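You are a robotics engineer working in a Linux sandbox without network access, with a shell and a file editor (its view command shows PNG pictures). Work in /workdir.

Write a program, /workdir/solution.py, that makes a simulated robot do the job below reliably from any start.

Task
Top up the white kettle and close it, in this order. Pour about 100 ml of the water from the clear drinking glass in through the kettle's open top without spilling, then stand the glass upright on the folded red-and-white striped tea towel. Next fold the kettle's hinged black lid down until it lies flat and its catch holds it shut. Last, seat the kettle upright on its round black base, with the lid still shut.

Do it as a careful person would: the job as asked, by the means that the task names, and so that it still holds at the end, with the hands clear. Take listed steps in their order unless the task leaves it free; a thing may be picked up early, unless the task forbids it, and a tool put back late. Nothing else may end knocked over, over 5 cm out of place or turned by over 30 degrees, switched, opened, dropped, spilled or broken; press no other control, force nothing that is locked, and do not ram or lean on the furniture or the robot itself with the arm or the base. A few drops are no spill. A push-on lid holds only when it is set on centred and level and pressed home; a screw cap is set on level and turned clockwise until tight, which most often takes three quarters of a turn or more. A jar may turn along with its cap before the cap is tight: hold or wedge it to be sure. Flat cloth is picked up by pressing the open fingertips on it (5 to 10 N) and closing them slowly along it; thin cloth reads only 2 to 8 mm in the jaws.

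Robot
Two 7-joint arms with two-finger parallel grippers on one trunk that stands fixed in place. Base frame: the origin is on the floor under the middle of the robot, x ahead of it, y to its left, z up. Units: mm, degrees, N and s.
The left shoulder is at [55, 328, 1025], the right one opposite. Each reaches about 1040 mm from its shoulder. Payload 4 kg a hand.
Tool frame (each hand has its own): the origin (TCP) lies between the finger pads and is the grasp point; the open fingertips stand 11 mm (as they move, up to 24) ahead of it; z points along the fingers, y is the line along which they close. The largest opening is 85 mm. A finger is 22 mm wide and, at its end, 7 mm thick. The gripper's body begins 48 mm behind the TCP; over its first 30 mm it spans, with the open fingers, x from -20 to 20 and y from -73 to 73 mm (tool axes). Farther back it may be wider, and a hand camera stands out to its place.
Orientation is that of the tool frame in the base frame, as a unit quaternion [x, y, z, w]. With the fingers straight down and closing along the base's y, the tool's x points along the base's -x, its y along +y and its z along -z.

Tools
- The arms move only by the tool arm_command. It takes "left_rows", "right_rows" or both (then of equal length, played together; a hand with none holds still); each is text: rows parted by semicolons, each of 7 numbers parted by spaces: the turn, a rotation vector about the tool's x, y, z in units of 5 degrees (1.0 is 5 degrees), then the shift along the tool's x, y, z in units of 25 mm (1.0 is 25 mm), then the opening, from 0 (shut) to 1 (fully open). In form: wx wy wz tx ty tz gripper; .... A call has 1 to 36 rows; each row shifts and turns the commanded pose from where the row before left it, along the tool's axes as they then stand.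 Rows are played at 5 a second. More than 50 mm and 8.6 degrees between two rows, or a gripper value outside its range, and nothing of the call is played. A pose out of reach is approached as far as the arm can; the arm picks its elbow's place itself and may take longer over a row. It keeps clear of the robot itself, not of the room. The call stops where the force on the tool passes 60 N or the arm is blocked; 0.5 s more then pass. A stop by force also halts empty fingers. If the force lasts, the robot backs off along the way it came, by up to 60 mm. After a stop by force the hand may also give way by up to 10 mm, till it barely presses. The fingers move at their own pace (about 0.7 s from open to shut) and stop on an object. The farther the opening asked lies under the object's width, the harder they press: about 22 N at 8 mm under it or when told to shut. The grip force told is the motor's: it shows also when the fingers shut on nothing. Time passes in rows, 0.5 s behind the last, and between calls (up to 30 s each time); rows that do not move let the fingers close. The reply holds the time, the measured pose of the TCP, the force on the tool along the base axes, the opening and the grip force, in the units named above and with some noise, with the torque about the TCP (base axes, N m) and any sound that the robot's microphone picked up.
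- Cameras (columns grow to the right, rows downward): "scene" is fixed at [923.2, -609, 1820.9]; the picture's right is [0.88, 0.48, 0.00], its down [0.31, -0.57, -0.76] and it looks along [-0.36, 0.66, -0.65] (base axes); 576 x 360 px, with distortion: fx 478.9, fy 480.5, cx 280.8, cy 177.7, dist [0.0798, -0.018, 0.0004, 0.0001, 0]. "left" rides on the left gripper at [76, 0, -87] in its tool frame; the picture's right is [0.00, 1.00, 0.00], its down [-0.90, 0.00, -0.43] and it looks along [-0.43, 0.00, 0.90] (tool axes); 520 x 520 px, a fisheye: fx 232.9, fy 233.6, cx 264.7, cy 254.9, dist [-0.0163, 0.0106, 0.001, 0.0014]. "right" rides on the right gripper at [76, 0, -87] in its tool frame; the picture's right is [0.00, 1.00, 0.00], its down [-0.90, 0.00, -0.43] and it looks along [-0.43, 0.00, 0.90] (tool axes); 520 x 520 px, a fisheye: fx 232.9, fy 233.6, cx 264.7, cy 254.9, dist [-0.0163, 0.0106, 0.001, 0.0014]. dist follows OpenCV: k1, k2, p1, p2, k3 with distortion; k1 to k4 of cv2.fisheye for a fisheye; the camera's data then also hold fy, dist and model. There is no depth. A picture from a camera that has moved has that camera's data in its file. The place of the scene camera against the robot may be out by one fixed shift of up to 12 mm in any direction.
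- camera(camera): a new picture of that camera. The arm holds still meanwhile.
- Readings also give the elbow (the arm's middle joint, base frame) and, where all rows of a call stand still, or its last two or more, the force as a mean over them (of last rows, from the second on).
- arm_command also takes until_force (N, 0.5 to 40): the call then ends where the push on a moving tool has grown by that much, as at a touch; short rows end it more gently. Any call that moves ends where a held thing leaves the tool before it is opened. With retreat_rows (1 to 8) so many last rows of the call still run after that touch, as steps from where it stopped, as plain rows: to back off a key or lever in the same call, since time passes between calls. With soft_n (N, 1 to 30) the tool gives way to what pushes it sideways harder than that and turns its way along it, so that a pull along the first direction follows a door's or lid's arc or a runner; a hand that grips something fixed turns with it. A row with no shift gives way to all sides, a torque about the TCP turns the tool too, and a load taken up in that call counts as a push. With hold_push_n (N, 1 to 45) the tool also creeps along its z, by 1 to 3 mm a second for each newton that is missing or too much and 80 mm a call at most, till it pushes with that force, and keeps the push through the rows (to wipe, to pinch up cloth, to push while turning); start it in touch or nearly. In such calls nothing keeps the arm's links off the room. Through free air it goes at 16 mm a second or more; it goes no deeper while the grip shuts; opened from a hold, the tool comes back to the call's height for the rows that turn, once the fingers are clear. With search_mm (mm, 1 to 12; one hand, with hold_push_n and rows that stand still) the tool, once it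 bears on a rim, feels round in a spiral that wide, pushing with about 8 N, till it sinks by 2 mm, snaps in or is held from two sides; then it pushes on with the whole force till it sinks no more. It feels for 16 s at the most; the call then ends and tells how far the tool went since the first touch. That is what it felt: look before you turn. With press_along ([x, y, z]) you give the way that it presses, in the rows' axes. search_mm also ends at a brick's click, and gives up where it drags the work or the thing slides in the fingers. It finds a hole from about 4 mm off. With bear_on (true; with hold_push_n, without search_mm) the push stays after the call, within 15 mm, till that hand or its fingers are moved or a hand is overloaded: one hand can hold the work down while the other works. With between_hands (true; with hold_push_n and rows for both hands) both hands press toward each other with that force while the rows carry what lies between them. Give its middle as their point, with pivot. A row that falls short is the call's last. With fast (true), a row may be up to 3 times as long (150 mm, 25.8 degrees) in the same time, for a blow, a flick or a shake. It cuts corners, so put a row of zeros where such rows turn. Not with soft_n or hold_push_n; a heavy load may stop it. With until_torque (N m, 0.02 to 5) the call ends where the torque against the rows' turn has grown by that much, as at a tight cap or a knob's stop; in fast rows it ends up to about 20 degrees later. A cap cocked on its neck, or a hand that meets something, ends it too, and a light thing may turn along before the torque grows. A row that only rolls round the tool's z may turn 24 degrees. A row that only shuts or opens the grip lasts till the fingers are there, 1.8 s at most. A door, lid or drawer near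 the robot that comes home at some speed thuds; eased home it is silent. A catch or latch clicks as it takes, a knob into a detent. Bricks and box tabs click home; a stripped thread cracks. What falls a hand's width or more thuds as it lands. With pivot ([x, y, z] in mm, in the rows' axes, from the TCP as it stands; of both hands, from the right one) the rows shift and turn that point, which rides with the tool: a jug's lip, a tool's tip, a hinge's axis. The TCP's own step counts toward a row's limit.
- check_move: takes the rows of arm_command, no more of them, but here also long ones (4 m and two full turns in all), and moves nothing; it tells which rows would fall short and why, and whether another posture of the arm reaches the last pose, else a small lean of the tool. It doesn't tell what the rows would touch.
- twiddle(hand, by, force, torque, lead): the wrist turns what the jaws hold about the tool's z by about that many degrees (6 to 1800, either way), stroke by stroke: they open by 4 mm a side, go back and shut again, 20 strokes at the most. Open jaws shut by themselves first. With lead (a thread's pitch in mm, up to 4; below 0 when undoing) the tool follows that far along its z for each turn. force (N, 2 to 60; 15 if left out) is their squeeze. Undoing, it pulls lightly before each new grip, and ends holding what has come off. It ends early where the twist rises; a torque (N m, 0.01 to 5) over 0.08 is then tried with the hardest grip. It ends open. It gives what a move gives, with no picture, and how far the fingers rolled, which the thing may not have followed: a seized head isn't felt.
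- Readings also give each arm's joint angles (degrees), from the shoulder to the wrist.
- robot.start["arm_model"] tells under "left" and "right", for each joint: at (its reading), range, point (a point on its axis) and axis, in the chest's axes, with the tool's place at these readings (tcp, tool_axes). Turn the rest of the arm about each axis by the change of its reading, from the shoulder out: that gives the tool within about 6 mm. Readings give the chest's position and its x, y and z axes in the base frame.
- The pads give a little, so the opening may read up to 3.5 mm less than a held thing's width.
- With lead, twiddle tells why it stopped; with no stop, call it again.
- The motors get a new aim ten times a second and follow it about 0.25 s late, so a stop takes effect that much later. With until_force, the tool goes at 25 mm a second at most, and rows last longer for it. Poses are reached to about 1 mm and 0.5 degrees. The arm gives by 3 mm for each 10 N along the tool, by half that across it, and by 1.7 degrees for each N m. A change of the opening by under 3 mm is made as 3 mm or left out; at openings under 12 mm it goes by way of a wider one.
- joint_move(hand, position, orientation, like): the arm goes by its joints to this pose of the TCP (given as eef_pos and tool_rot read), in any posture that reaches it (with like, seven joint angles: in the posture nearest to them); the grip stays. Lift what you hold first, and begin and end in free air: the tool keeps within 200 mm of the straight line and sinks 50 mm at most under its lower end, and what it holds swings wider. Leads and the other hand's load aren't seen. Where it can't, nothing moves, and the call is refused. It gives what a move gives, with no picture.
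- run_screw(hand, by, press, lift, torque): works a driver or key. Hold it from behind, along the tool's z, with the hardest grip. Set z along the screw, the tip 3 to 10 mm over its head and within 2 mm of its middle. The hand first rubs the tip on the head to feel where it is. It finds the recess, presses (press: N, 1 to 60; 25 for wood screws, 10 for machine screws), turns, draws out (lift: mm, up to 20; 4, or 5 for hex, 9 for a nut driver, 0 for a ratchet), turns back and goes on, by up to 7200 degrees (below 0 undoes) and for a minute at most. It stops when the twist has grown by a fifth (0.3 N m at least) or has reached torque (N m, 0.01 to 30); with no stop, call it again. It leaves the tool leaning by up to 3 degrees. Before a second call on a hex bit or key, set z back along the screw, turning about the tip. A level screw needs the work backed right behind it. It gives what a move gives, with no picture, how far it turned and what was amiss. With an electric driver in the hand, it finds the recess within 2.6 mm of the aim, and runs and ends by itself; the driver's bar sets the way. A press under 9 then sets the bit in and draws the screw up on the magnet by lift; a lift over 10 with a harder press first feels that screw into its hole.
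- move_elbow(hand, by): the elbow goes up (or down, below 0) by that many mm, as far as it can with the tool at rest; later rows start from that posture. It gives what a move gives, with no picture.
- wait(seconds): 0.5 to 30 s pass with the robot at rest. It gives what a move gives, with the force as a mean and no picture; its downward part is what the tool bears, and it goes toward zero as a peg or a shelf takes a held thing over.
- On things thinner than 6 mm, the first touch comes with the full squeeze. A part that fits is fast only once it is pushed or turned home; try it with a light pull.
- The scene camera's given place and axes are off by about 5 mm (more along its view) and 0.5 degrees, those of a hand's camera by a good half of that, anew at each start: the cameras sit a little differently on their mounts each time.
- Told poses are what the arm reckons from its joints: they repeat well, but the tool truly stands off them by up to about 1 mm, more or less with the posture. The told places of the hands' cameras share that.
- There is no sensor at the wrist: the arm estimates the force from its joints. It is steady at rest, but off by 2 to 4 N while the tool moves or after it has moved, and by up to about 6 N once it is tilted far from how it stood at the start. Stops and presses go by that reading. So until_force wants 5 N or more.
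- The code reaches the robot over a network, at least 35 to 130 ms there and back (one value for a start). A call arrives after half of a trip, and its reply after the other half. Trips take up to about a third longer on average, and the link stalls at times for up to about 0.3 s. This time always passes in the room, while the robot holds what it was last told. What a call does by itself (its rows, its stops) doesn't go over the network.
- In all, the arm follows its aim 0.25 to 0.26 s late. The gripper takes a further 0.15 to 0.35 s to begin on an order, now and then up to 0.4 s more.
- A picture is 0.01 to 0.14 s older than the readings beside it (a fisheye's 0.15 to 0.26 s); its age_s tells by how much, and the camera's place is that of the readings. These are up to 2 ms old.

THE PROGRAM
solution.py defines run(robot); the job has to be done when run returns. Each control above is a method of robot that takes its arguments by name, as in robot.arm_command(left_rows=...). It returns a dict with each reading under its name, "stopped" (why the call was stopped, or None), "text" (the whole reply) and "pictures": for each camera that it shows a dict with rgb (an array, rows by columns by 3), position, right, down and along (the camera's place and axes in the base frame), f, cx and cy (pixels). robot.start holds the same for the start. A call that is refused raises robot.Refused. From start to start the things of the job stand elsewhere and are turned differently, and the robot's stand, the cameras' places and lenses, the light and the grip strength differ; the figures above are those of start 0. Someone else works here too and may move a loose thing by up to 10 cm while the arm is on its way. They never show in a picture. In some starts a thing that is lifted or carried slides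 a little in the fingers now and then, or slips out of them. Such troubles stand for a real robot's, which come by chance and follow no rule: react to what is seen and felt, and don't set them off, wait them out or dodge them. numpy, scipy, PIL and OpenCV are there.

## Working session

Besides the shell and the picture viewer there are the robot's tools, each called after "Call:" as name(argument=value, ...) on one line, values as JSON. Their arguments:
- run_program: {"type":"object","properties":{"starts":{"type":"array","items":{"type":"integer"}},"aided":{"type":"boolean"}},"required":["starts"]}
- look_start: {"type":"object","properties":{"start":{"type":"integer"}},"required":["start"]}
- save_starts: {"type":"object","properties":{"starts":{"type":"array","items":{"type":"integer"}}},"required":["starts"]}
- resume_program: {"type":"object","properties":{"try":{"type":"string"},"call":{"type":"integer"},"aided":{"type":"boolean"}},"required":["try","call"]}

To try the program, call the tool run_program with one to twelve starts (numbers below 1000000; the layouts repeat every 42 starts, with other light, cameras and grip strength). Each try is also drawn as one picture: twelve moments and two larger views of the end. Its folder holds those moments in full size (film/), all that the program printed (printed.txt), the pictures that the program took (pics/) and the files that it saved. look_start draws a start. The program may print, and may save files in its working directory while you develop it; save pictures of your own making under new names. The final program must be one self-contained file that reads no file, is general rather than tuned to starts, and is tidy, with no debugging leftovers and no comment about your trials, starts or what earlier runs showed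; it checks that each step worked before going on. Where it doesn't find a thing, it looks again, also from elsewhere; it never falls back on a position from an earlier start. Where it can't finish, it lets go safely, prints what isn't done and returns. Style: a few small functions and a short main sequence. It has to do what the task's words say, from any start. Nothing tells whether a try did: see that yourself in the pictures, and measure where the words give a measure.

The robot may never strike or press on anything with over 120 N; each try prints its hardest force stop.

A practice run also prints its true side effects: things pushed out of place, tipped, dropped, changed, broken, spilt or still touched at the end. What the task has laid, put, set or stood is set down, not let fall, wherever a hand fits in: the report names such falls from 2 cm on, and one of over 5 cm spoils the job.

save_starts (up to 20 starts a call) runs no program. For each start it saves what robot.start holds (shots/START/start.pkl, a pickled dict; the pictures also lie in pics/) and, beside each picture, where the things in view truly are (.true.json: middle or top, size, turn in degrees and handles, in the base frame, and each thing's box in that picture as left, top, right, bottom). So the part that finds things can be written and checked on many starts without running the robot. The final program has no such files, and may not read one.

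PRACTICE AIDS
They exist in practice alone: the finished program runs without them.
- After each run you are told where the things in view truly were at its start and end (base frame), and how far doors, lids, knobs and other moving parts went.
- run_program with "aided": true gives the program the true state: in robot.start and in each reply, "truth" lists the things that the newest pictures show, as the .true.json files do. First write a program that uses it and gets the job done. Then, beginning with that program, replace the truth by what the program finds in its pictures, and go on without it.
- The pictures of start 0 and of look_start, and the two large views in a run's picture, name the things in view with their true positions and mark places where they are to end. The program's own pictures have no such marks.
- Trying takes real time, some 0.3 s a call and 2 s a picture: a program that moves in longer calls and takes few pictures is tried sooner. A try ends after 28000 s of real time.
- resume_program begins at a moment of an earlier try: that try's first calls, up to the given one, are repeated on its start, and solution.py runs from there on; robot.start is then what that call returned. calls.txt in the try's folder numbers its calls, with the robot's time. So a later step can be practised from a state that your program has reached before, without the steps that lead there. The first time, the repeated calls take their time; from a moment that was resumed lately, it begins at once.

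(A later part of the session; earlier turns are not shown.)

View /workdir/dev/m0.png

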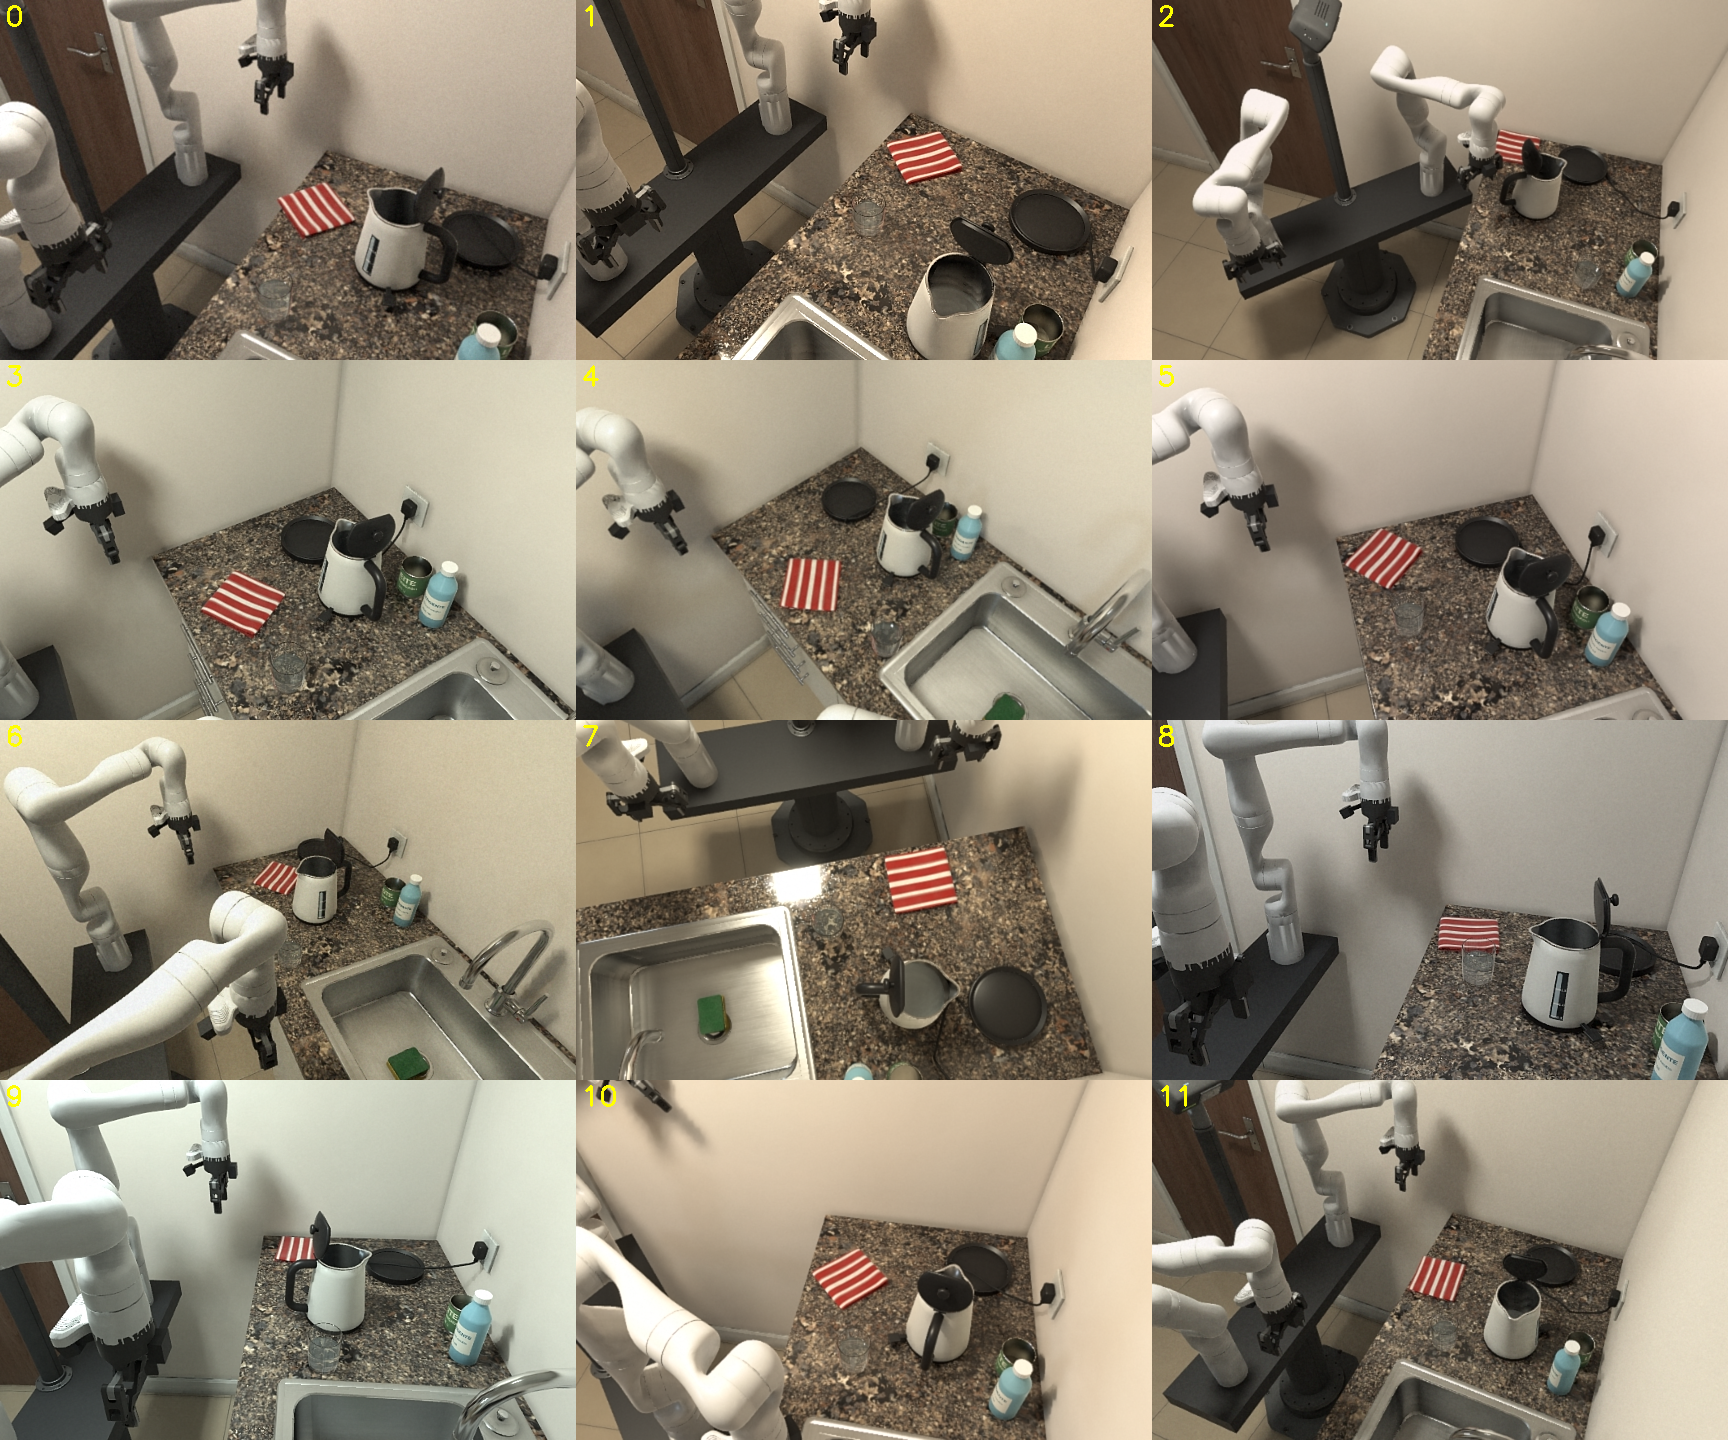

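View /workdir/dev/m1.png

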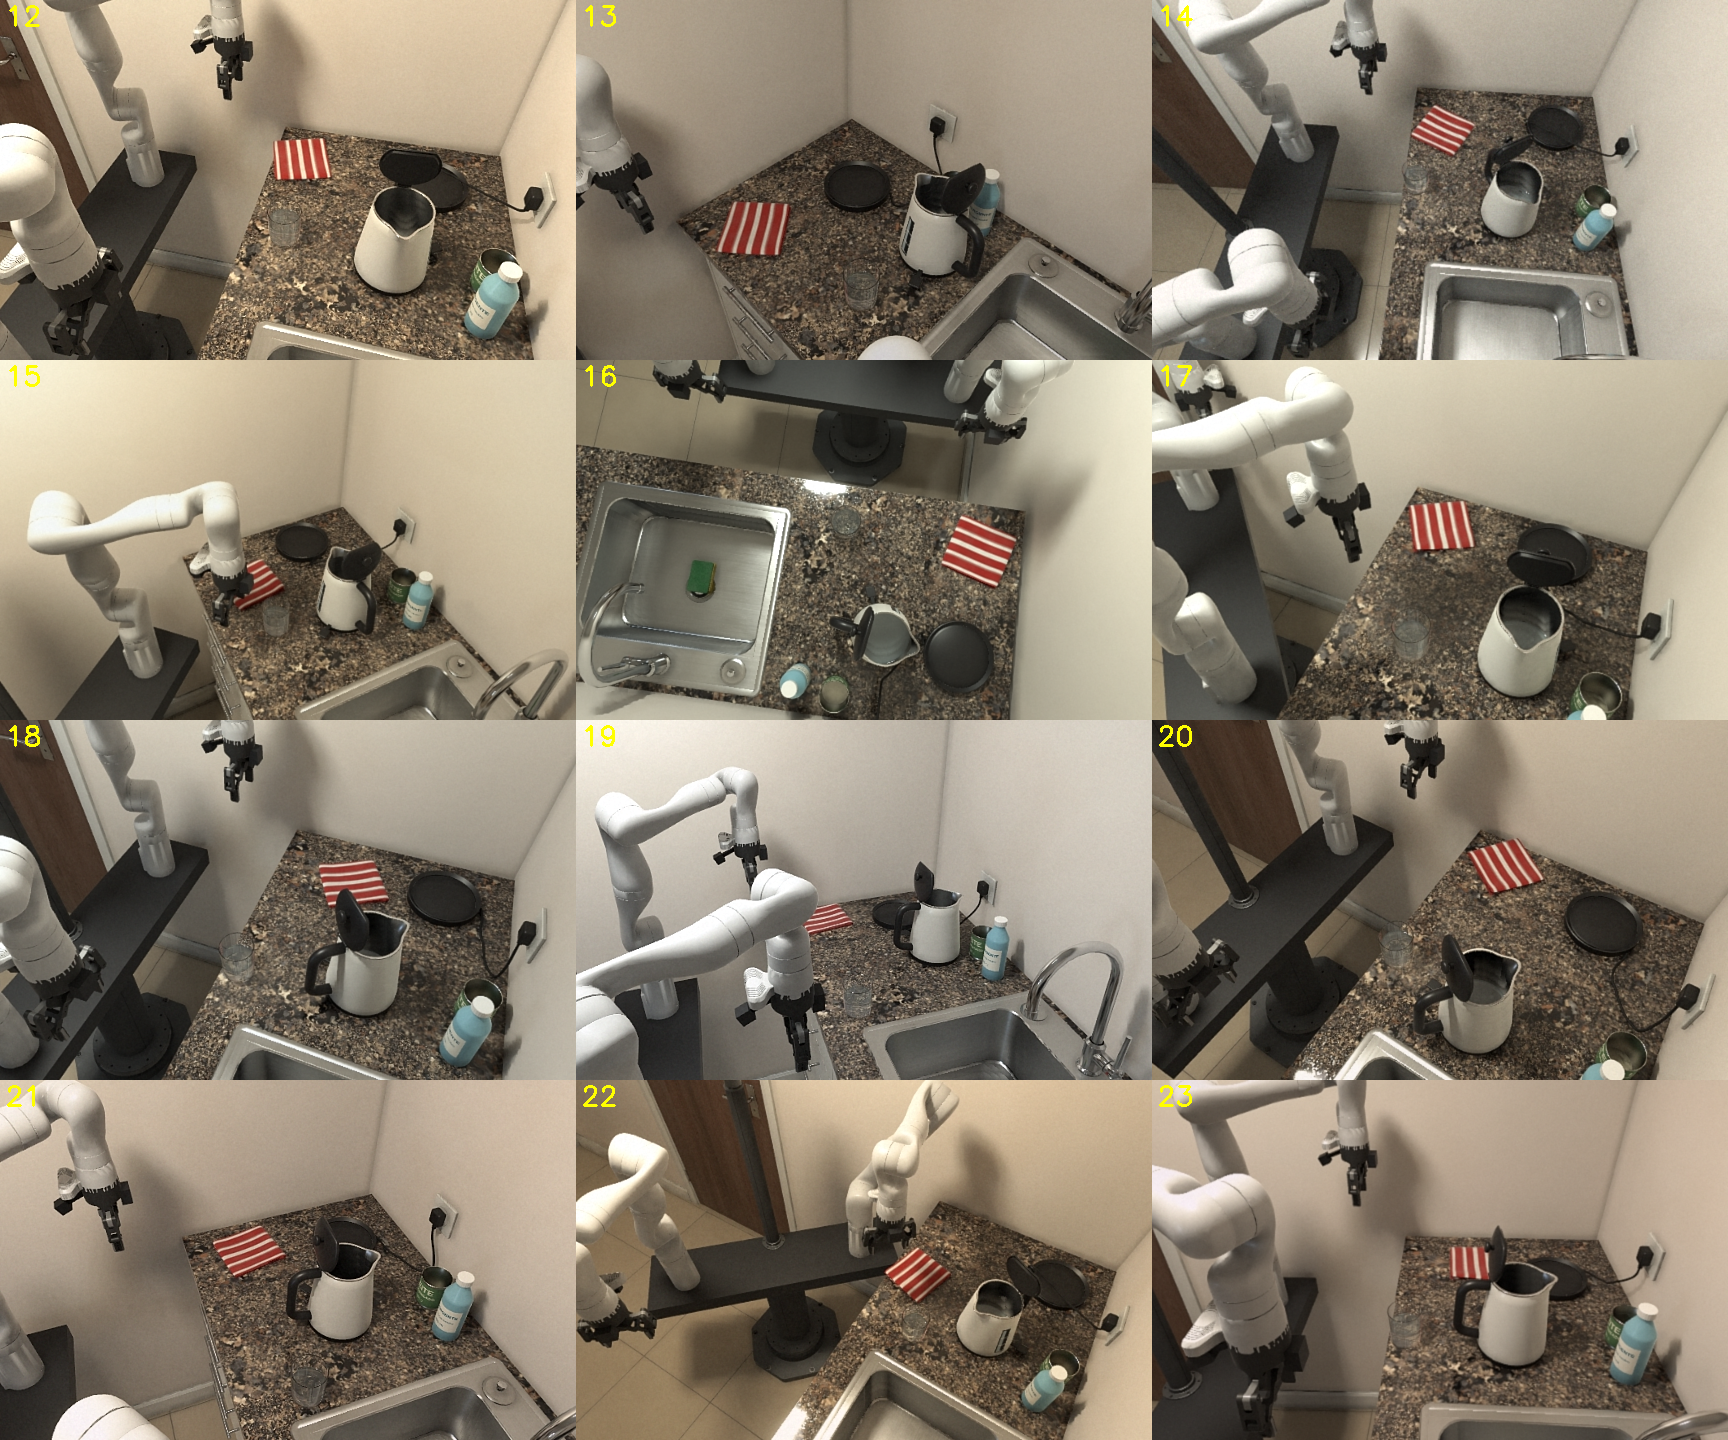

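View /workdir/dev/m2.png

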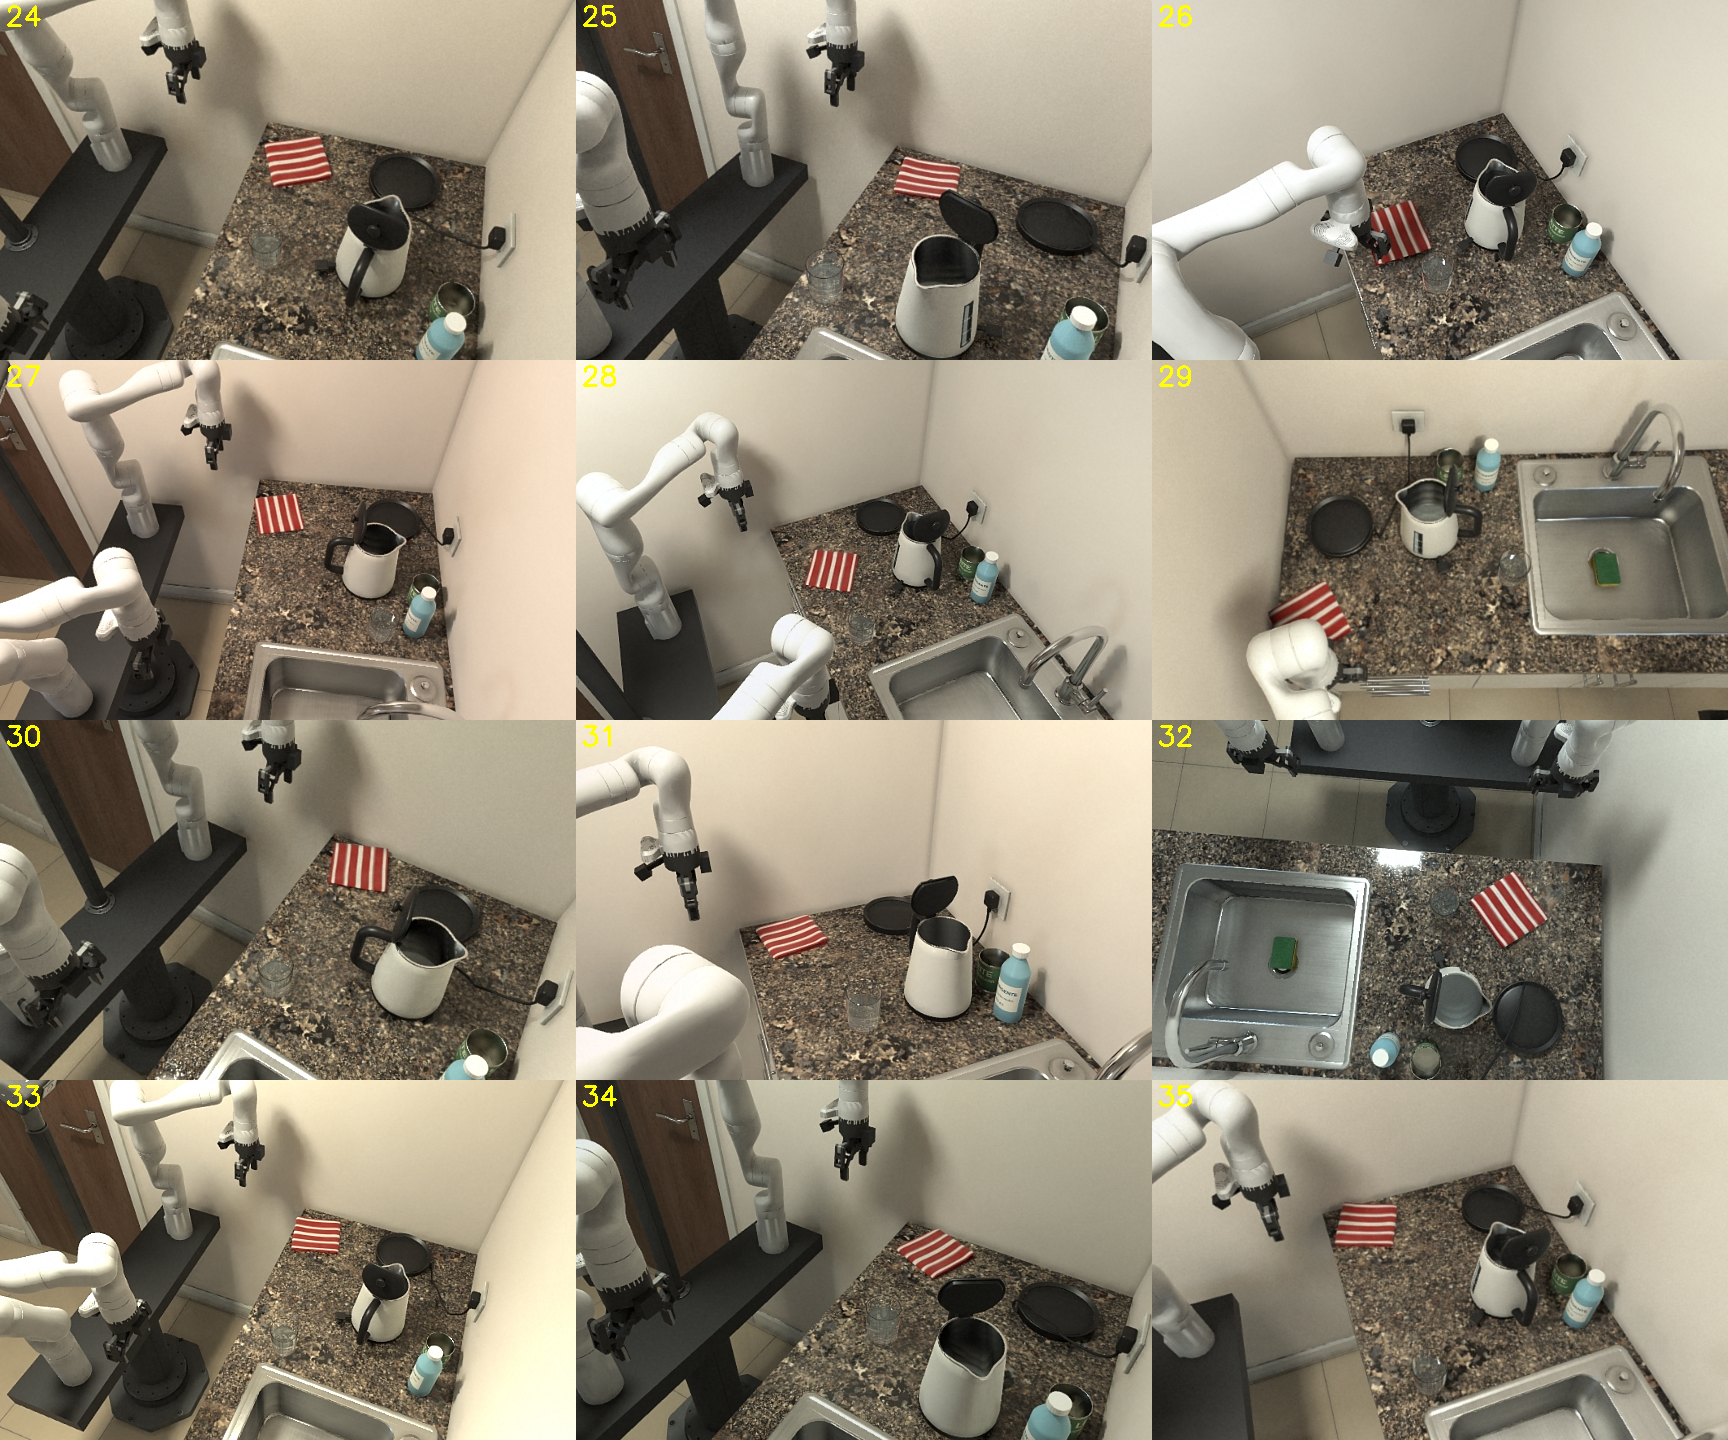

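View /workdir/dev/m3.png

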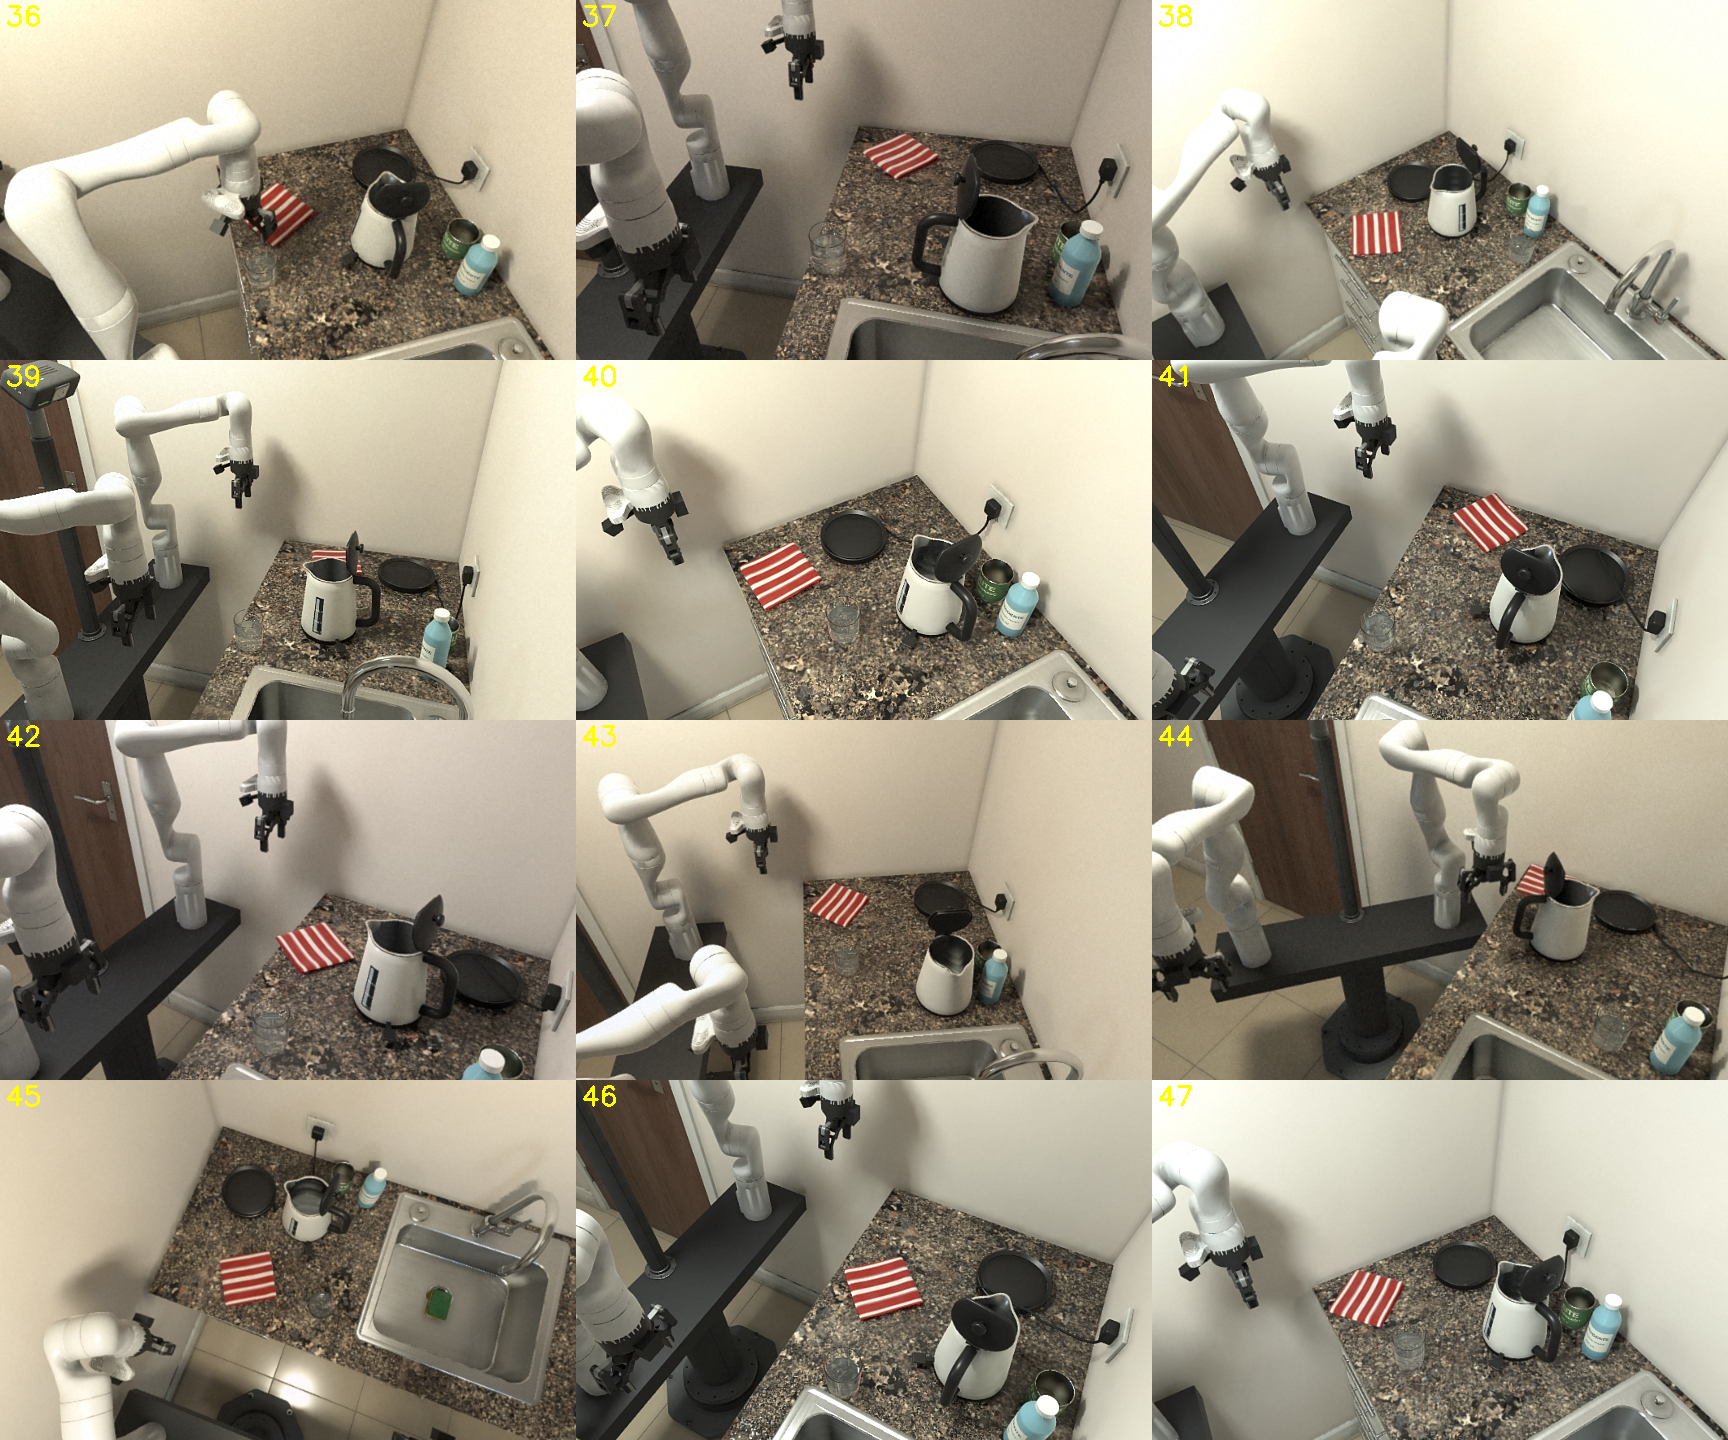

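```bash
cd /workdir; cat shots/59/pics/000_scene.true.json; echo; cat shots/2/pics/*.true.json; echo; cat shots/10/pics/*.true.json; echo;  cat shots/17/pics/*.true.json; python3 -c "
import pickle
for i in (2,10,17,26,29,36):
    s=pickle.load(open(f'shots/{i}/start.pkl','rb'))
    print(i, s['text'])
"
```

```text
{"time_s": 0.0, "things": [{"name": "drinking glass", "centre": [445.0, -489.0, 956.0], "size": [79.0, 79.0, 92.0], "yaw": -53.0, "tilt": 0, "foot_top_z": [910.0, 1002.0], "box": [261, 271, 302, 331]}, {"name": "kettle", "centre": [649.0, -579.0, 1008.0], "size": [219.0, 156.0, 196.0], "yaw": 51.0, "tilt": 0, "foot_top_z": [910.0, 1106.0], "handles": [[708.0, -506.0, 1023.0]], "box": [338, 198, 418, 320]}, {"name": "folded tea towel", "centre": [640.0, -199.0, 918.0], "size": [158.0, 164.0, 17.0], "yaw": -17.0, "tilt": 0, "foot_top_z": [909.0, 927.0], "box": [200, 190, 281, 244]}, {"name": "kettle lid", "centre": [662.0, -562.0, 1166.0], "handles": [[676.0, -546.0, 1186.0]], "moves": "turns", "axis": [-0.78, 0.63, 0.0], "pivot": [668.0, -556.0, 1109.0], "now": 81.8, "shut_open": [0.0, 82.0], "box": [351, 161, 407, 205]}, {"name": "kettle base", "top": [856.0, -394.0, 927.0], "size": [20.0, 20.0], "yaw": 33.0}, {"name": "door lever", "centre": [8.0, 660.0, 1021.0], "handles": [[-69.0, 626.0, 1022.0]], "moves": "turns", "axis": [-0.71, -0.71, 0.0], "pivot": [21.0, 618.0, 1020.0], "now": -0.0, "shut_open": [0.0, 40.0]}, {"name": "kettle base cord", "centre": [781.0, -567.0, 966.0], "corners": [[825.0, -698.0, 1050.0], [826.0, -696.0, 1043.0], [778.0, -445.0, 918.0], [747.0, -444.0, 919.0]], "top_z": 1050.0, "box": [339, 216, 463, 234]}, {"name": "kettle base", "centre": [856.0, -394.0, 921.0], "size": [179.0, 179.0, 23.0], "yaw": 123.0, "tilt": 0, "foot_top_z":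 [910.0, 933.0], "box": [313, 181, 381, 227]}]}
{"time_s": 0.0, "things": [{"name": "drinking glass", "centre": [715.0, 531.0, 956.0], "size": [79.0, 79.0, 92.0], "yaw": -93.0, "tilt": 0, "foot_top_z": [910.0, 1002.0], "box": [331, 355, 369, 411]}, {"name": "kettle", "centre": [395.0, 530.0, 1008.0], "size": [219.0, 156.0, 196.0], "yaw": -100.0, "tilt": 0, "foot_top_z": [910.0, 1106.0], "handles": [[379.0, 438.0, 1023.0]], "box": [338, 175, 527, 370]}, {"name": "folded tea towel", "centre": [156.0, 651.0, 918.0], "size": [158.0, 164.0, 17.0], "yaw": -43.0, "tilt": 0, "foot_top_z": [909.0, 927.0], "box": [378, 5, 520, 180]}, {"name": "kettle lid", "centre": [392.0, 509.0, 1166.0], "handles": [[387.0, 488.0, 1186.0]], "moves": "turns", "axis": [0.98, -0.17, 0.0], "pivot": [390.0, 501.0, 1109.0], "now": 81.8, "shut_open": [0.0, 82.0], "box": [410, 269, 529, 467]}, {"name": "kettle base", "top": [343.0, 811.0, 927.0], "size": [20.0, 20.0], "yaw": -138.0}, {"name": "kettle switch", "centre": [296.0, 524.0, 932.0], "handles": [[291.0, 522.0, 936.0]], "moves": "turns", "axis": [0.34, -0.94, 0.0], "pivot": [332.0, 537.0, 932.0], "now": 0.0, "shut_open": [0.0, 14.0], "box": [394, 149, 417, 190]}, {"name": "top kitchen unit drawer", "centre": [408.0, 618.0, 787.0], "handles": [[234.0, 445.0, 805.0]], "moves": "slides", "axis": [-0.71, -0.71, 0.0], "now": 0.0, "shut_open": [0.0, 475.0], "box": [282, 76, 383, 167]}]}{"time_s": 0.0, "things": [{"name": "drinking glass", "centre": [715.0, 531.0, 956.0], "size": [79.0, 79.0, 92.0], "yaw": -93.0, "tilt": 0, "foot_top_z": [910.0, 1002.0], "box": [501, 315, 525, 357]}, {"name": "kettle", "centre": [395.0, 530.0, 1008.0], "size": [219.0, 156.0, 196.0], "yaw": -100.0, "tilt": 0, "foot_top_z": [910.0, 1106.0], "handles": [[379.0, 438.0, 1023.0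]]}, {"name": "folded tea towel", "centre": [156.0, 651.0, 918.0], "size": [158.0, 164.0, 17.0], "yaw": -43.0, "tilt": 0, "foot_top_z": [909.0, 927.0]}, {"name": "kettle lid", "centre": [392.0, 509.0, 1166.0], "handles": [[387.0, 488.0, 1186.0]], "moves": "turns", "axis": [0.98, -0.17, 0.0], "pivot": [390.0, 501.0, 1109.0], "now": 81.8, "shut_open": [0.0, 82.0]}, {"name": "kettle base", "top": [343.0, 811.0, 927.0], "size": [20.0, 20.0], "yaw": -138.0}, {"name": "kettle switch", "centre": [296.0, 524.0, 932.0], "handles": [[291.0, 522.0, 936.0]], "moves": "turns", "axis": [0.34, -0.94, 0.0], "pivot": [332.0, 537.0, 932.0], "now": 0.0, "shut_open": [0.0, 14.0]}, {"name": "top kitchen unit drawer", "centre": [408.0, 618.0, 787.0], "handles": [[234.0, 445.0, 805.0]], "moves": "slides", "axis": [-0.71, -0.71, 0.0], "now": 0.0, "shut_open": [0.0, 475.0], "box": [460, 145, 530, 249]}]}{"time_s": 0.0, "things": [{"name": "drinking glass", "centre": [715.0, 531.0, 956.0], "size": [79.0, 79.0, 92.0], "yaw": -93.0, "tilt": 0, "foot_top_z": [910.0, 1002.0], "box": [420, 253, 453, 290]}, {"name": "kettle", "centre": [395.0, 530.0, 1008.0], "size": [219.0, 156.0, 196.0], "yaw": -100.0, "tilt": 0, "foot_top_z": [910.0, 1106.0], "handles": [[379.0, 438.0, 1023.0]], "box": [347, 153, 415, 221]}, {"name": "folded tea towel", "centre": [156.0, 651.0, 918.0], "size": [158.0, 164.0, 17.0], "yaw": -43.0, "tilt": 0, "foot_top_z": [909.0, 927.0], "box": [343, 129, 388, 165]}, {"name": "kettle lid", "centre": [392.0, 509.0, 1166.0], "handles": [[387.0, 488.0, 1186.0]], "moves": "turns", "axis": [0.98, -0.17, 0.0], "pivot": [390.0, 501.0, 1109.0], "now": 81.8, "shut_open": [0.0, 82.0], "box": [369, 138, 391, 176]}, {"name": "kettle base", "top": [343.0, 811.0, 927.0], "size": [20.0, 20.0], "yaw":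 -138.0}, {"name": "kettle switch", "centre": [296.0, 524.0, 932.0], "handles": [[291.0, 522.0, 936.0]], "moves": "turns", "axis": [0.34, -0.94, 0.0], "pivot": [332.0, 537.0, 932.0], "now": 0.0, "shut_open": [0.0, 14.0]}, {"name": "top kitchen unit drawer", "centre": [408.0, 618.0, 787.0], "handles": [[234.0, 445.0, 805.0]], "moves": "slides", "axis": [-0.71, -0.71, 0.0], "now": 0.0, "shut_open": [0.0, 475.0]}]}
{"time_s": 0.0, "things": [{"name": "drinking glass", "centre": [453.0, -473.0, 956.0], "size": [79.0, 79.0, 92.0], "yaw": 138.0, "tilt": 0, "foot_top_z": [910.0, 1002.0], "box": [22, 154, 63, 202]}, {"name": "kettle", "centre": [638.0, -555.0, 1008.0], "size": [219.0, 156.0, 196.0], "yaw": -147.0, "tilt": 0, "foot_top_z": [910.0, 1106.0], "handles": [[560.0, -605.0, 1023.0]], "box": [20, 194, 89, 270]}, {"name": "folded tea towel", "centre": [593.0, -257.0, 918.0], "size": [158.0, 164.0, 17.0], "yaw": 89.0, "tilt": 0, "foot_top_z": [909.0, 927.0], "box": [79, 168, 144, 223]}, {"name": "kettle lid", "centre": [620.0, -567.0, 1166.0], "handles": [[602.0, -578.0, 1186.0]], "moves": "turns", "axis": [0.54, -0.84, 0.0], "pivot": [613.0, -571.0, 1109.0], "now": 81.8, "shut_open": [0.0, 82.0], "box": [14, 245, 32, 279]}, {"name": "kettle base", "top": [903.0, -444.0, 927.0], "size": [20.0, 20.0], "yaw": -46.0}, {"name": "tap spout", "centre": [366.0, -978.0, 1182.0], "handles": [[286.0, -899.0, 1146.0]], "moves": "turns", "axis": [0.0, 0.0, 1.0], "pivot": [421.0, -1033.0, 1002.0], "now": 0.0, "shut_open": [0.0, 60.0]}, {"name": "sponge", "centre": [255.0, -863.0, 756.0], "corners": [[202.0, -852.0, 743.0], [265.0, -916.0, 743.0], [307.0, -873.0, 743.0], [244.0, -810.0, 769.0]], "top_z": 772.0}]}{"time_s": 0.0, "things": [{"name": "drinking glass", "centre": [453.0, -473.0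, 956.0], "size": [79.0, 79.0, 92.0], "yaw": 138.0, "tilt": 0, "foot_top_z": [910.0, 1002.0], "box": [331, 342, 371, 401]}, {"name": "kettle", "centre": [638.0, -555.0, 1008.0], "size": [219.0, 156.0, 196.0], "yaw": -147.0, "tilt": 0, "foot_top_z": [910.0, 1106.0], "handles": [[560.0, -605.0, 1023.0]], "box": [278, 386, 347, 426]}, {"name": "folded tea towel", "centre": [593.0, -257.0, 918.0], "size": [158.0, 164.0, 17.0], "yaw": 89.0, "tilt": 0, "foot_top_z": [909.0, 927.0]}, {"name": "kettle lid", "centre": [620.0, -567.0, 1166.0], "handles": [[602.0, -578.0, 1186.0]], "moves": "turns", "axis": [0.54, -0.84, 0.0], "pivot": [613.0, -571.0, 1109.0], "now": 81.8, "shut_open": [0.0, 82.0]}, {"name": "kettle base", "top": [903.0, -444.0, 927.0], "size": [20.0, 20.0], "yaw": -46.0}, {"name": "tap spout", "centre": [366.0, -978.0, 1182.0], "handles": [[286.0, -899.0, 1146.0]], "moves": "turns", "axis": [0.0, 0.0, 1.0], "pivot": [421.0, -1033.0, 1002.0], "now": 0.0, "shut_open": [0.0, 60.0], "box": [6, 327, 123, 473]}, {"name": "sponge", "centre": [255.0, -863.0, 756.0], "corners": [[202.0, -852.0, 743.0], [265.0, -916.0, 743.0], [307.0, -873.0, 743.0], [244.0, -810.0, 769.0]], "top_z": 772.0, "box": [149, 209, 195, 260]}]}{"time_s": 0.0, "things": [{"name": "drinking glass", "centre": [453.0, -473.0, 956.0], "size": [79.0, 79.0, 92.0], "yaw": 138.0, "tilt": 0, "foot_top_z": [910.0, 1002.0], "box": [260, 247, 295, 294]}, {"name": "kettle", "centre": [638.0, -555.0, 1008.0], "size": [219.0, 156.0, 196.0], "yaw": -147.0, "tilt": 0, "foot_top_z": [910.0, 1106.0], "handles": [[560.0, -605.0, 1023.0]], "box": [329, 184, 398, 292]}, {"name": "folded tea towel", "centre": [593.0, -257.0, 918.0], "size": [158.0, 164.0, 17.0], "yaw": 89.0, "tilt": 0, "foot_top_z": [909.0, 927.0], "box":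 [236, 168, 312, 230]}, {"name": "kettle lid", "centre": [620.0, -567.0, 1166.0], "handles": [[602.0, -578.0, 1186.0]], "moves": "turns", "axis": [0.54, -0.84, 0.0], "pivot": [613.0, -571.0, 1109.0], "now": 81.8, "shut_open": [0.0, 82.0], "box": [341, 190, 398, 235]}, {"name": "kettle base", "top": [903.0, -444.0, 927.0], "size": [20.0, 20.0], "yaw": -46.0}, {"name": "tap spout", "centre": [366.0, -978.0, 1182.0], "handles": [[286.0, -899.0, 1146.0]], "moves": "turns", "axis": [0.0, 0.0, 1.0], "pivot": [421.0, -1033.0, 1002.0], "now": 0.0, "shut_open": [0.0, 60.0]}, {"name": "sponge", "centre": [255.0, -863.0, 756.0], "corners": [[202.0, -852.0, 743.0], [265.0, -916.0, 743.0], [307.0, -873.0, 743.0], [244.0, -810.0, 769.0]], "top_z": 772.0}]}
{"time_s": 0.0, "things": [{"name": "drinking glass", "centre": [445.0, -489.0, 956.0], "size": [79.0, 79.0, 92.0], "yaw": -53.0, "tilt": 0, "foot_top_z": [910.0, 1002.0]}, {"name": "kettle", "centre": [649.0, -579.0, 1008.0], "size": [219.0, 156.0, 196.0], "yaw": 51.0, "tilt": 0, "foot_top_z": [910.0, 1106.0], "handles": [[708.0, -506.0, 1023.0]]}, {"name": "folded tea towel", "centre": [640.0, -199.0, 918.0], "size": [158.0, 164.0, 17.0], "yaw": -17.0, "tilt": 0, "foot_top_z": [909.0, 927.0]}, {"name": "kettle lid", "centre": [662.0, -562.0, 1166.0], "handles": [[676.0, -546.0, 1186.0]], "moves": "turns", "axis": [-0.78, 0.63, 0.0], "pivot": [668.0, -556.0, 1109.0], "now": 81.8, "shut_open": [0.0, 82.0]}, {"name": "kettle base", "top": [856.0, -394.0, 927.0], "size": [20.0, 20.0], "yaw": 33.0}, {"name": "door lever", "centre": [8.0, 660.0, 1021.0], "handles": [[-69.0, 626.0, 1022.0]], "moves": "turns", "axis": [-0.71, -0.71, 0.0], "pivot": [21.0, 618.0, 1020.0], "now": -0.0, "shut_open": [0.0, 40.0], "box": [23, 394, 54, 432]}, {"name":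 "top kitchen unit drawer", "centre": [618.0, -408.0, 787.0], "handles": [[445.0, -234.0, 805.0]], "moves": "slides", "axis": [-0.71, 0.71, 0.0], "now": 0.0, "shut_open": [0.0, 475.0]}]}{"time_s": 0.0, "things": [{"name": "drinking glass", "centre": [445.0, -489.0, 956.0], "size": [79.0, 79.0, 92.0], "yaw": -53.0, "tilt": 0, "foot_top_z": [910.0, 1002.0], "box": [116, 234, 189, 314]}, {"name": "kettle", "centre": [649.0, -579.0, 1008.0], "size": [219.0, 156.0, 196.0], "yaw": 51.0, "tilt": 0, "foot_top_z": [910.0, 1106.0], "handles": [[708.0, -506.0, 1023.0]], "box": [40, 292, 197, 445]}, {"name": "folded tea towel", "centre": [640.0, -199.0, 918.0], "size": [158.0, 164.0, 17.0], "yaw": -17.0, "tilt": 0, "foot_top_z": [909.0, 927.0], "box": [282, 304, 361, 376]}, {"name": "kettle lid", "centre": [662.0, -562.0, 1166.0], "handles": [[676.0, -546.0, 1186.0]], "moves": "turns", "axis": [-0.78, 0.63, 0.0], "pivot": [668.0, -556.0, 1109.0], "now": 81.8, "shut_open": [0.0, 82.0], "box": [107, 417, 147, 461]}, {"name": "kettle base", "top": [856.0, -394.0, 927.0], "size": [20.0, 20.0], "yaw": 33.0}, {"name": "door lever", "centre": [8.0, 660.0, 1021.0], "handles": [[-69.0, 626.0, 1022.0]], "moves": "turns", "axis": [-0.71, -0.71, 0.0], "pivot": [21.0, 618.0, 1020.0], "now": -0.0, "shut_open": [0.0, 40.0]}, {"name": "top kitchen unit drawer", "centre": [618.0, -408.0, 787.0], "handles": [[445.0, -234.0, 805.0]], "moves": "slides", "axis": [-0.71, 0.71, 0.0], "now": 0.0, "shut_open": [0.0, 475.0], "box": [280, 191, 348, 265]}]}{"time_s": 0.0, "things": [{"name": "drinking glass", "centre": [445.0, -489.0, 956.0], "size": [79.0, 79.0, 92.0], "yaw": -53.0, "tilt": 0, "foot_top_z": [910.0, 1002.0], "box": [239, 248, 279, 302]}, {"name": "kettle", "centre": [649.0, -579.0, 1008.0], "size":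 [219.0, 156.0, 196.0], "yaw": 51.0, "tilt": 0, "foot_top_z": [910.0, 1106.0], "handles": [[708.0, -506.0, 1023.0]], "box": [325, 222, 413, 340]}, {"name": "folded tea towel", "centre": [640.0, -199.0, 918.0], "size": [158.0, 164.0, 17.0], "yaw": -17.0, "tilt": 0, "foot_top_z": [909.0, 927.0], "box": [257, 141, 323, 192]}, {"name": "kettle lid", "centre": [662.0, -562.0, 1166.0], "handles": [[676.0, -546.0, 1186.0]], "moves": "turns", "axis": [-0.78, 0.63, 0.0], "pivot": [668.0, -556.0, 1109.0], "now": 81.8, "shut_open": [0.0, 82.0], "box": [355, 188, 424, 228]}, {"name": "kettle base", "top": [856.0, -394.0, 927.0], "size": [20.0, 20.0], "yaw": 33.0}, {"name": "door lever", "centre": [8.0, 660.0, 1021.0], "handles": [[-69.0, 626.0, 1022.0]], "moves": "turns", "axis": [-0.71, -0.71, 0.0], "pivot": [21.0, 618.0, 1020.0], "now": -0.0, "shut_open": [0.0, 40.0], "box": [-20, 11, -5, 22]}, {"name": "top kitchen unit drawer", "centre": [618.0, -408.0, 787.0], "handles": [[445.0, -234.0, 805.0]], "moves": "slides", "axis": [-0.71, 0.71, 0.0], "now": 0.0, "shut_open": [0.0, 475.0]}]}2 time: 0.0
left_eef_pos: [374.0, 334.9, 1129.3]
left_tool_rot: [0.001, 1.0, 0.001, 0.001]
left_ft_force: [0.0, 0.0, 0.0]
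left_moment: [0.0, 0.0, 0.0]
left_gripper_width: 85.1
left_grasp_force: 0.0
left_joint angles: [-108.6, -19.9, -78.2, 89.8, -19.5, 94.1, -150.3]
left_elbow: [97.9, 184.9, 1417.9]
right_eef_pos: [373.3, -335.6, 1129.0]
right_tool_rot: [0.001, 1.0, 0.0, 0.0]
right_ft_force: [0.0, 0.0, 0.0]
right_moment: [0.0, 0.0, 0.0]
right_gripper_width: 85.1
right_grasp_force: 0.0
right_joint angles: [-109.3, -21.3, -76.9, 89.9, -20.8, 94.8, -148.6]
right_elbow: [103.0, -177.1, 1414.7]
chest position: [0.0, -0.1, 1024.7]
chest axes: [[1.0, 0.0, 0.0], [0.0, 1.0, 0.0], [0.0, 0.0, 1.0]]
10 time: 0.0
left_eef_pos: [363.9, 257.9, 1286.0]
left_tool_rot: [0.0, 0.969, -0.061, 0.24]
left_ft_force: [0.0, 0.0, 0.0]
left_moment: [0.0, 0.0, 0.0]
left_gripper_width: 85.2
left_grasp_force: 0.2
left_joint angles: [69.9, -22.5, 26.3, 83.1, 23.1, 90.7, 142.6]
left_elbow: [11.1, 481.0, 1414.9]
right_eef_pos: [163.9, -655.6, 1129.4]
right_tool_rot: [0.0, 1.0, 0.0, 0.0]
right_ft_force: [0.0, 0.0, 0.0]
right_moment: [0.0, 0.0, 0.0]
right_gripper_width: 85.2
right_grasp_force: 0.1
right_joint angles: [-99.6, 5.2, -30.0, 86.5, 2.6, 89.0, -110.3]
right_elbow: [47.9, -362.9, 1444.0]
chest position: [0.0, -0.1, 1024.9]
chest axes: [[1.0, 0.0, 0.0], [0.0, 1.0, 0.0], [0.0, 0.0, 1.0]]
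17 time: 0.0
left_eef_pos: [169.0, 328.5, 982.8]
left_tool_rot: [1.0, 0.001, 0.021, 0.001]
left_ft_force: [0.0, 0.0, 0.0]
left_moment: [0.0, 0.0, 0.0]
left_gripper_width: 85.2
left_grasp_force: 0.1
left_joint angles: [0.0, -28.6, 0.1, 137.5, 0.0, 68.7, -0.1]
left_elbow: [-141.1, 335.2, 1393.9]
right_eef_pos: [373.9, -334.8, 1129.3]
right_tool_rot: [-0.001, 1.0, -0.002, 0.001]
right_ft_force: [0.0, 0.0, 0.0]
right_moment: [0.0, 0.0, 0.0]
right_gripper_width: 85.2
right_grasp_force: 0.0
right_joint angles: [-74.9, 15.4, -92.7, 89.8, 15.6, 90.9, 162.5]
right_elbow: [75.9, -435.0, 1432.1]
chest position: [0.1, 0.2, 1024.7]
chest axes: [[1.0, 0.0, 0.0], [0.0, 1.0, 0.0], [0.0, 0.0, 1.0]]
26 time: 0.0
left_eef_pos: [168.5, 328.7, 983.1]
left_tool_rot: [1.0, -0.001, 0.02, -0.001]
left_ft_force: [0.0, 0.0, 0.0]
left_moment: [0.0, 0.0, 0.0]
left_gripper_width: 85.3
left_grasp_force: 0.0
left_joint angles: [0.0, -28.6, -0.1, 137.5, 0.0, 68.8, 0.0]
left_elbow: [-141.1, 335.0, 1394.0]
right_eef_pos: [374.4, -335.3, 1129.3]
right_tool_rot: [-0.002, 1.0, 0.0, 0.002]
right_ft_force: [0.0, 0.0, 0.0]
right_moment: [0.0, 0.0, 0.0]
right_gripper_width: 85.3
right_grasp_force: 0.1
right_joint angles: [-109.6, -21.7, -76.6, 89.9, -21.2, 94.9, -147.8]
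right_elbow: [103.9, -175.0, 1414.2]
chest position: [0.1, -0.0, 1024.9]
chest axes: [[1.0, 0.0, 0.0], [0.0, 1.0, 0.0], [0.0, 0.0, 1.0]]
29 time: 0.0
left_eef_pos: [498.9, 335.0, 1129.6]
left_tool_rot: [0.001, 1.0, 0.0, 0.001]
left_ft_force: [0.0, 0.0, 0.0]
left_moment: [0.0, 0.0, 0.0]
left_gripper_width: 85.1
left_grasp_force: 0.0
left_joint angles: [35.7, 22.6, 58.7, 71.9, -19.3, 95.4, -161.0]
left_elbow: [200.0, 239.0, 1410.9]
right_eef_pos: [373.8, -335.2, 1129.2]
right_tool_rot: [0.0, 1.0, 0.0, 0.001]
right_ft_force: [0.0, 0.0, 0.0]
right_moment: [0.0, 0.0, 0.0]
right_gripper_width: 85.1
right_grasp_force: 0.1
right_joint angles: [104.3, -27.6, 70.1, 92.8, 26.1, 96.5, 146.7]
right_elbow: [116.0, -512.1, 1400.1]
chest position: [-0.1, 0.0, 1024.9]
chest axes: [[1.0, 0.0, 0.0], [0.0, 1.0, 0.0], [0.0, 0.0, 1.0]]
36 time: 0.0
left_eef_pos: [168.7, 328.7, 983.5]
left_tool_rot: [1.0, 0.0, 0.021, 0.0]
left_ft_force: [0.0, 0.0, 0.0]
left_moment: [0.0, 0.0, 0.0]
left_gripper_width: 85.3
left_grasp_force: 0.0
left_joint angles: [0.0, -28.7, 0.0, 137.5, 0.0, 68.8, 0.0]
left_elbow: [-141.9, 335.0, 1394.0]
right_eef_pos: [373.6, -335.2, 1129.2]
right_tool_rot: [-0.001, 1.0, 0.001, 0.001]
right_ft_force: [0.0, 0.0, 0.0]
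right_moment: [0.0, 0.0, 0.0]
right_gripper_width: 85.3
right_grasp_force: 0.0
right_joint angles: [-109.5, -21.6, -76.6, 89.9, -21.2, 95.0, -148.0]
right_elbow: [103.8, -174.9, 1414.0]
chest position: [0.1, -0.1, 1024.8]
chest axes: [[1.0, 0.0, 0.0], [0.0, 1.0, 0.0], [0.0, 0.0, 1.0]]
```

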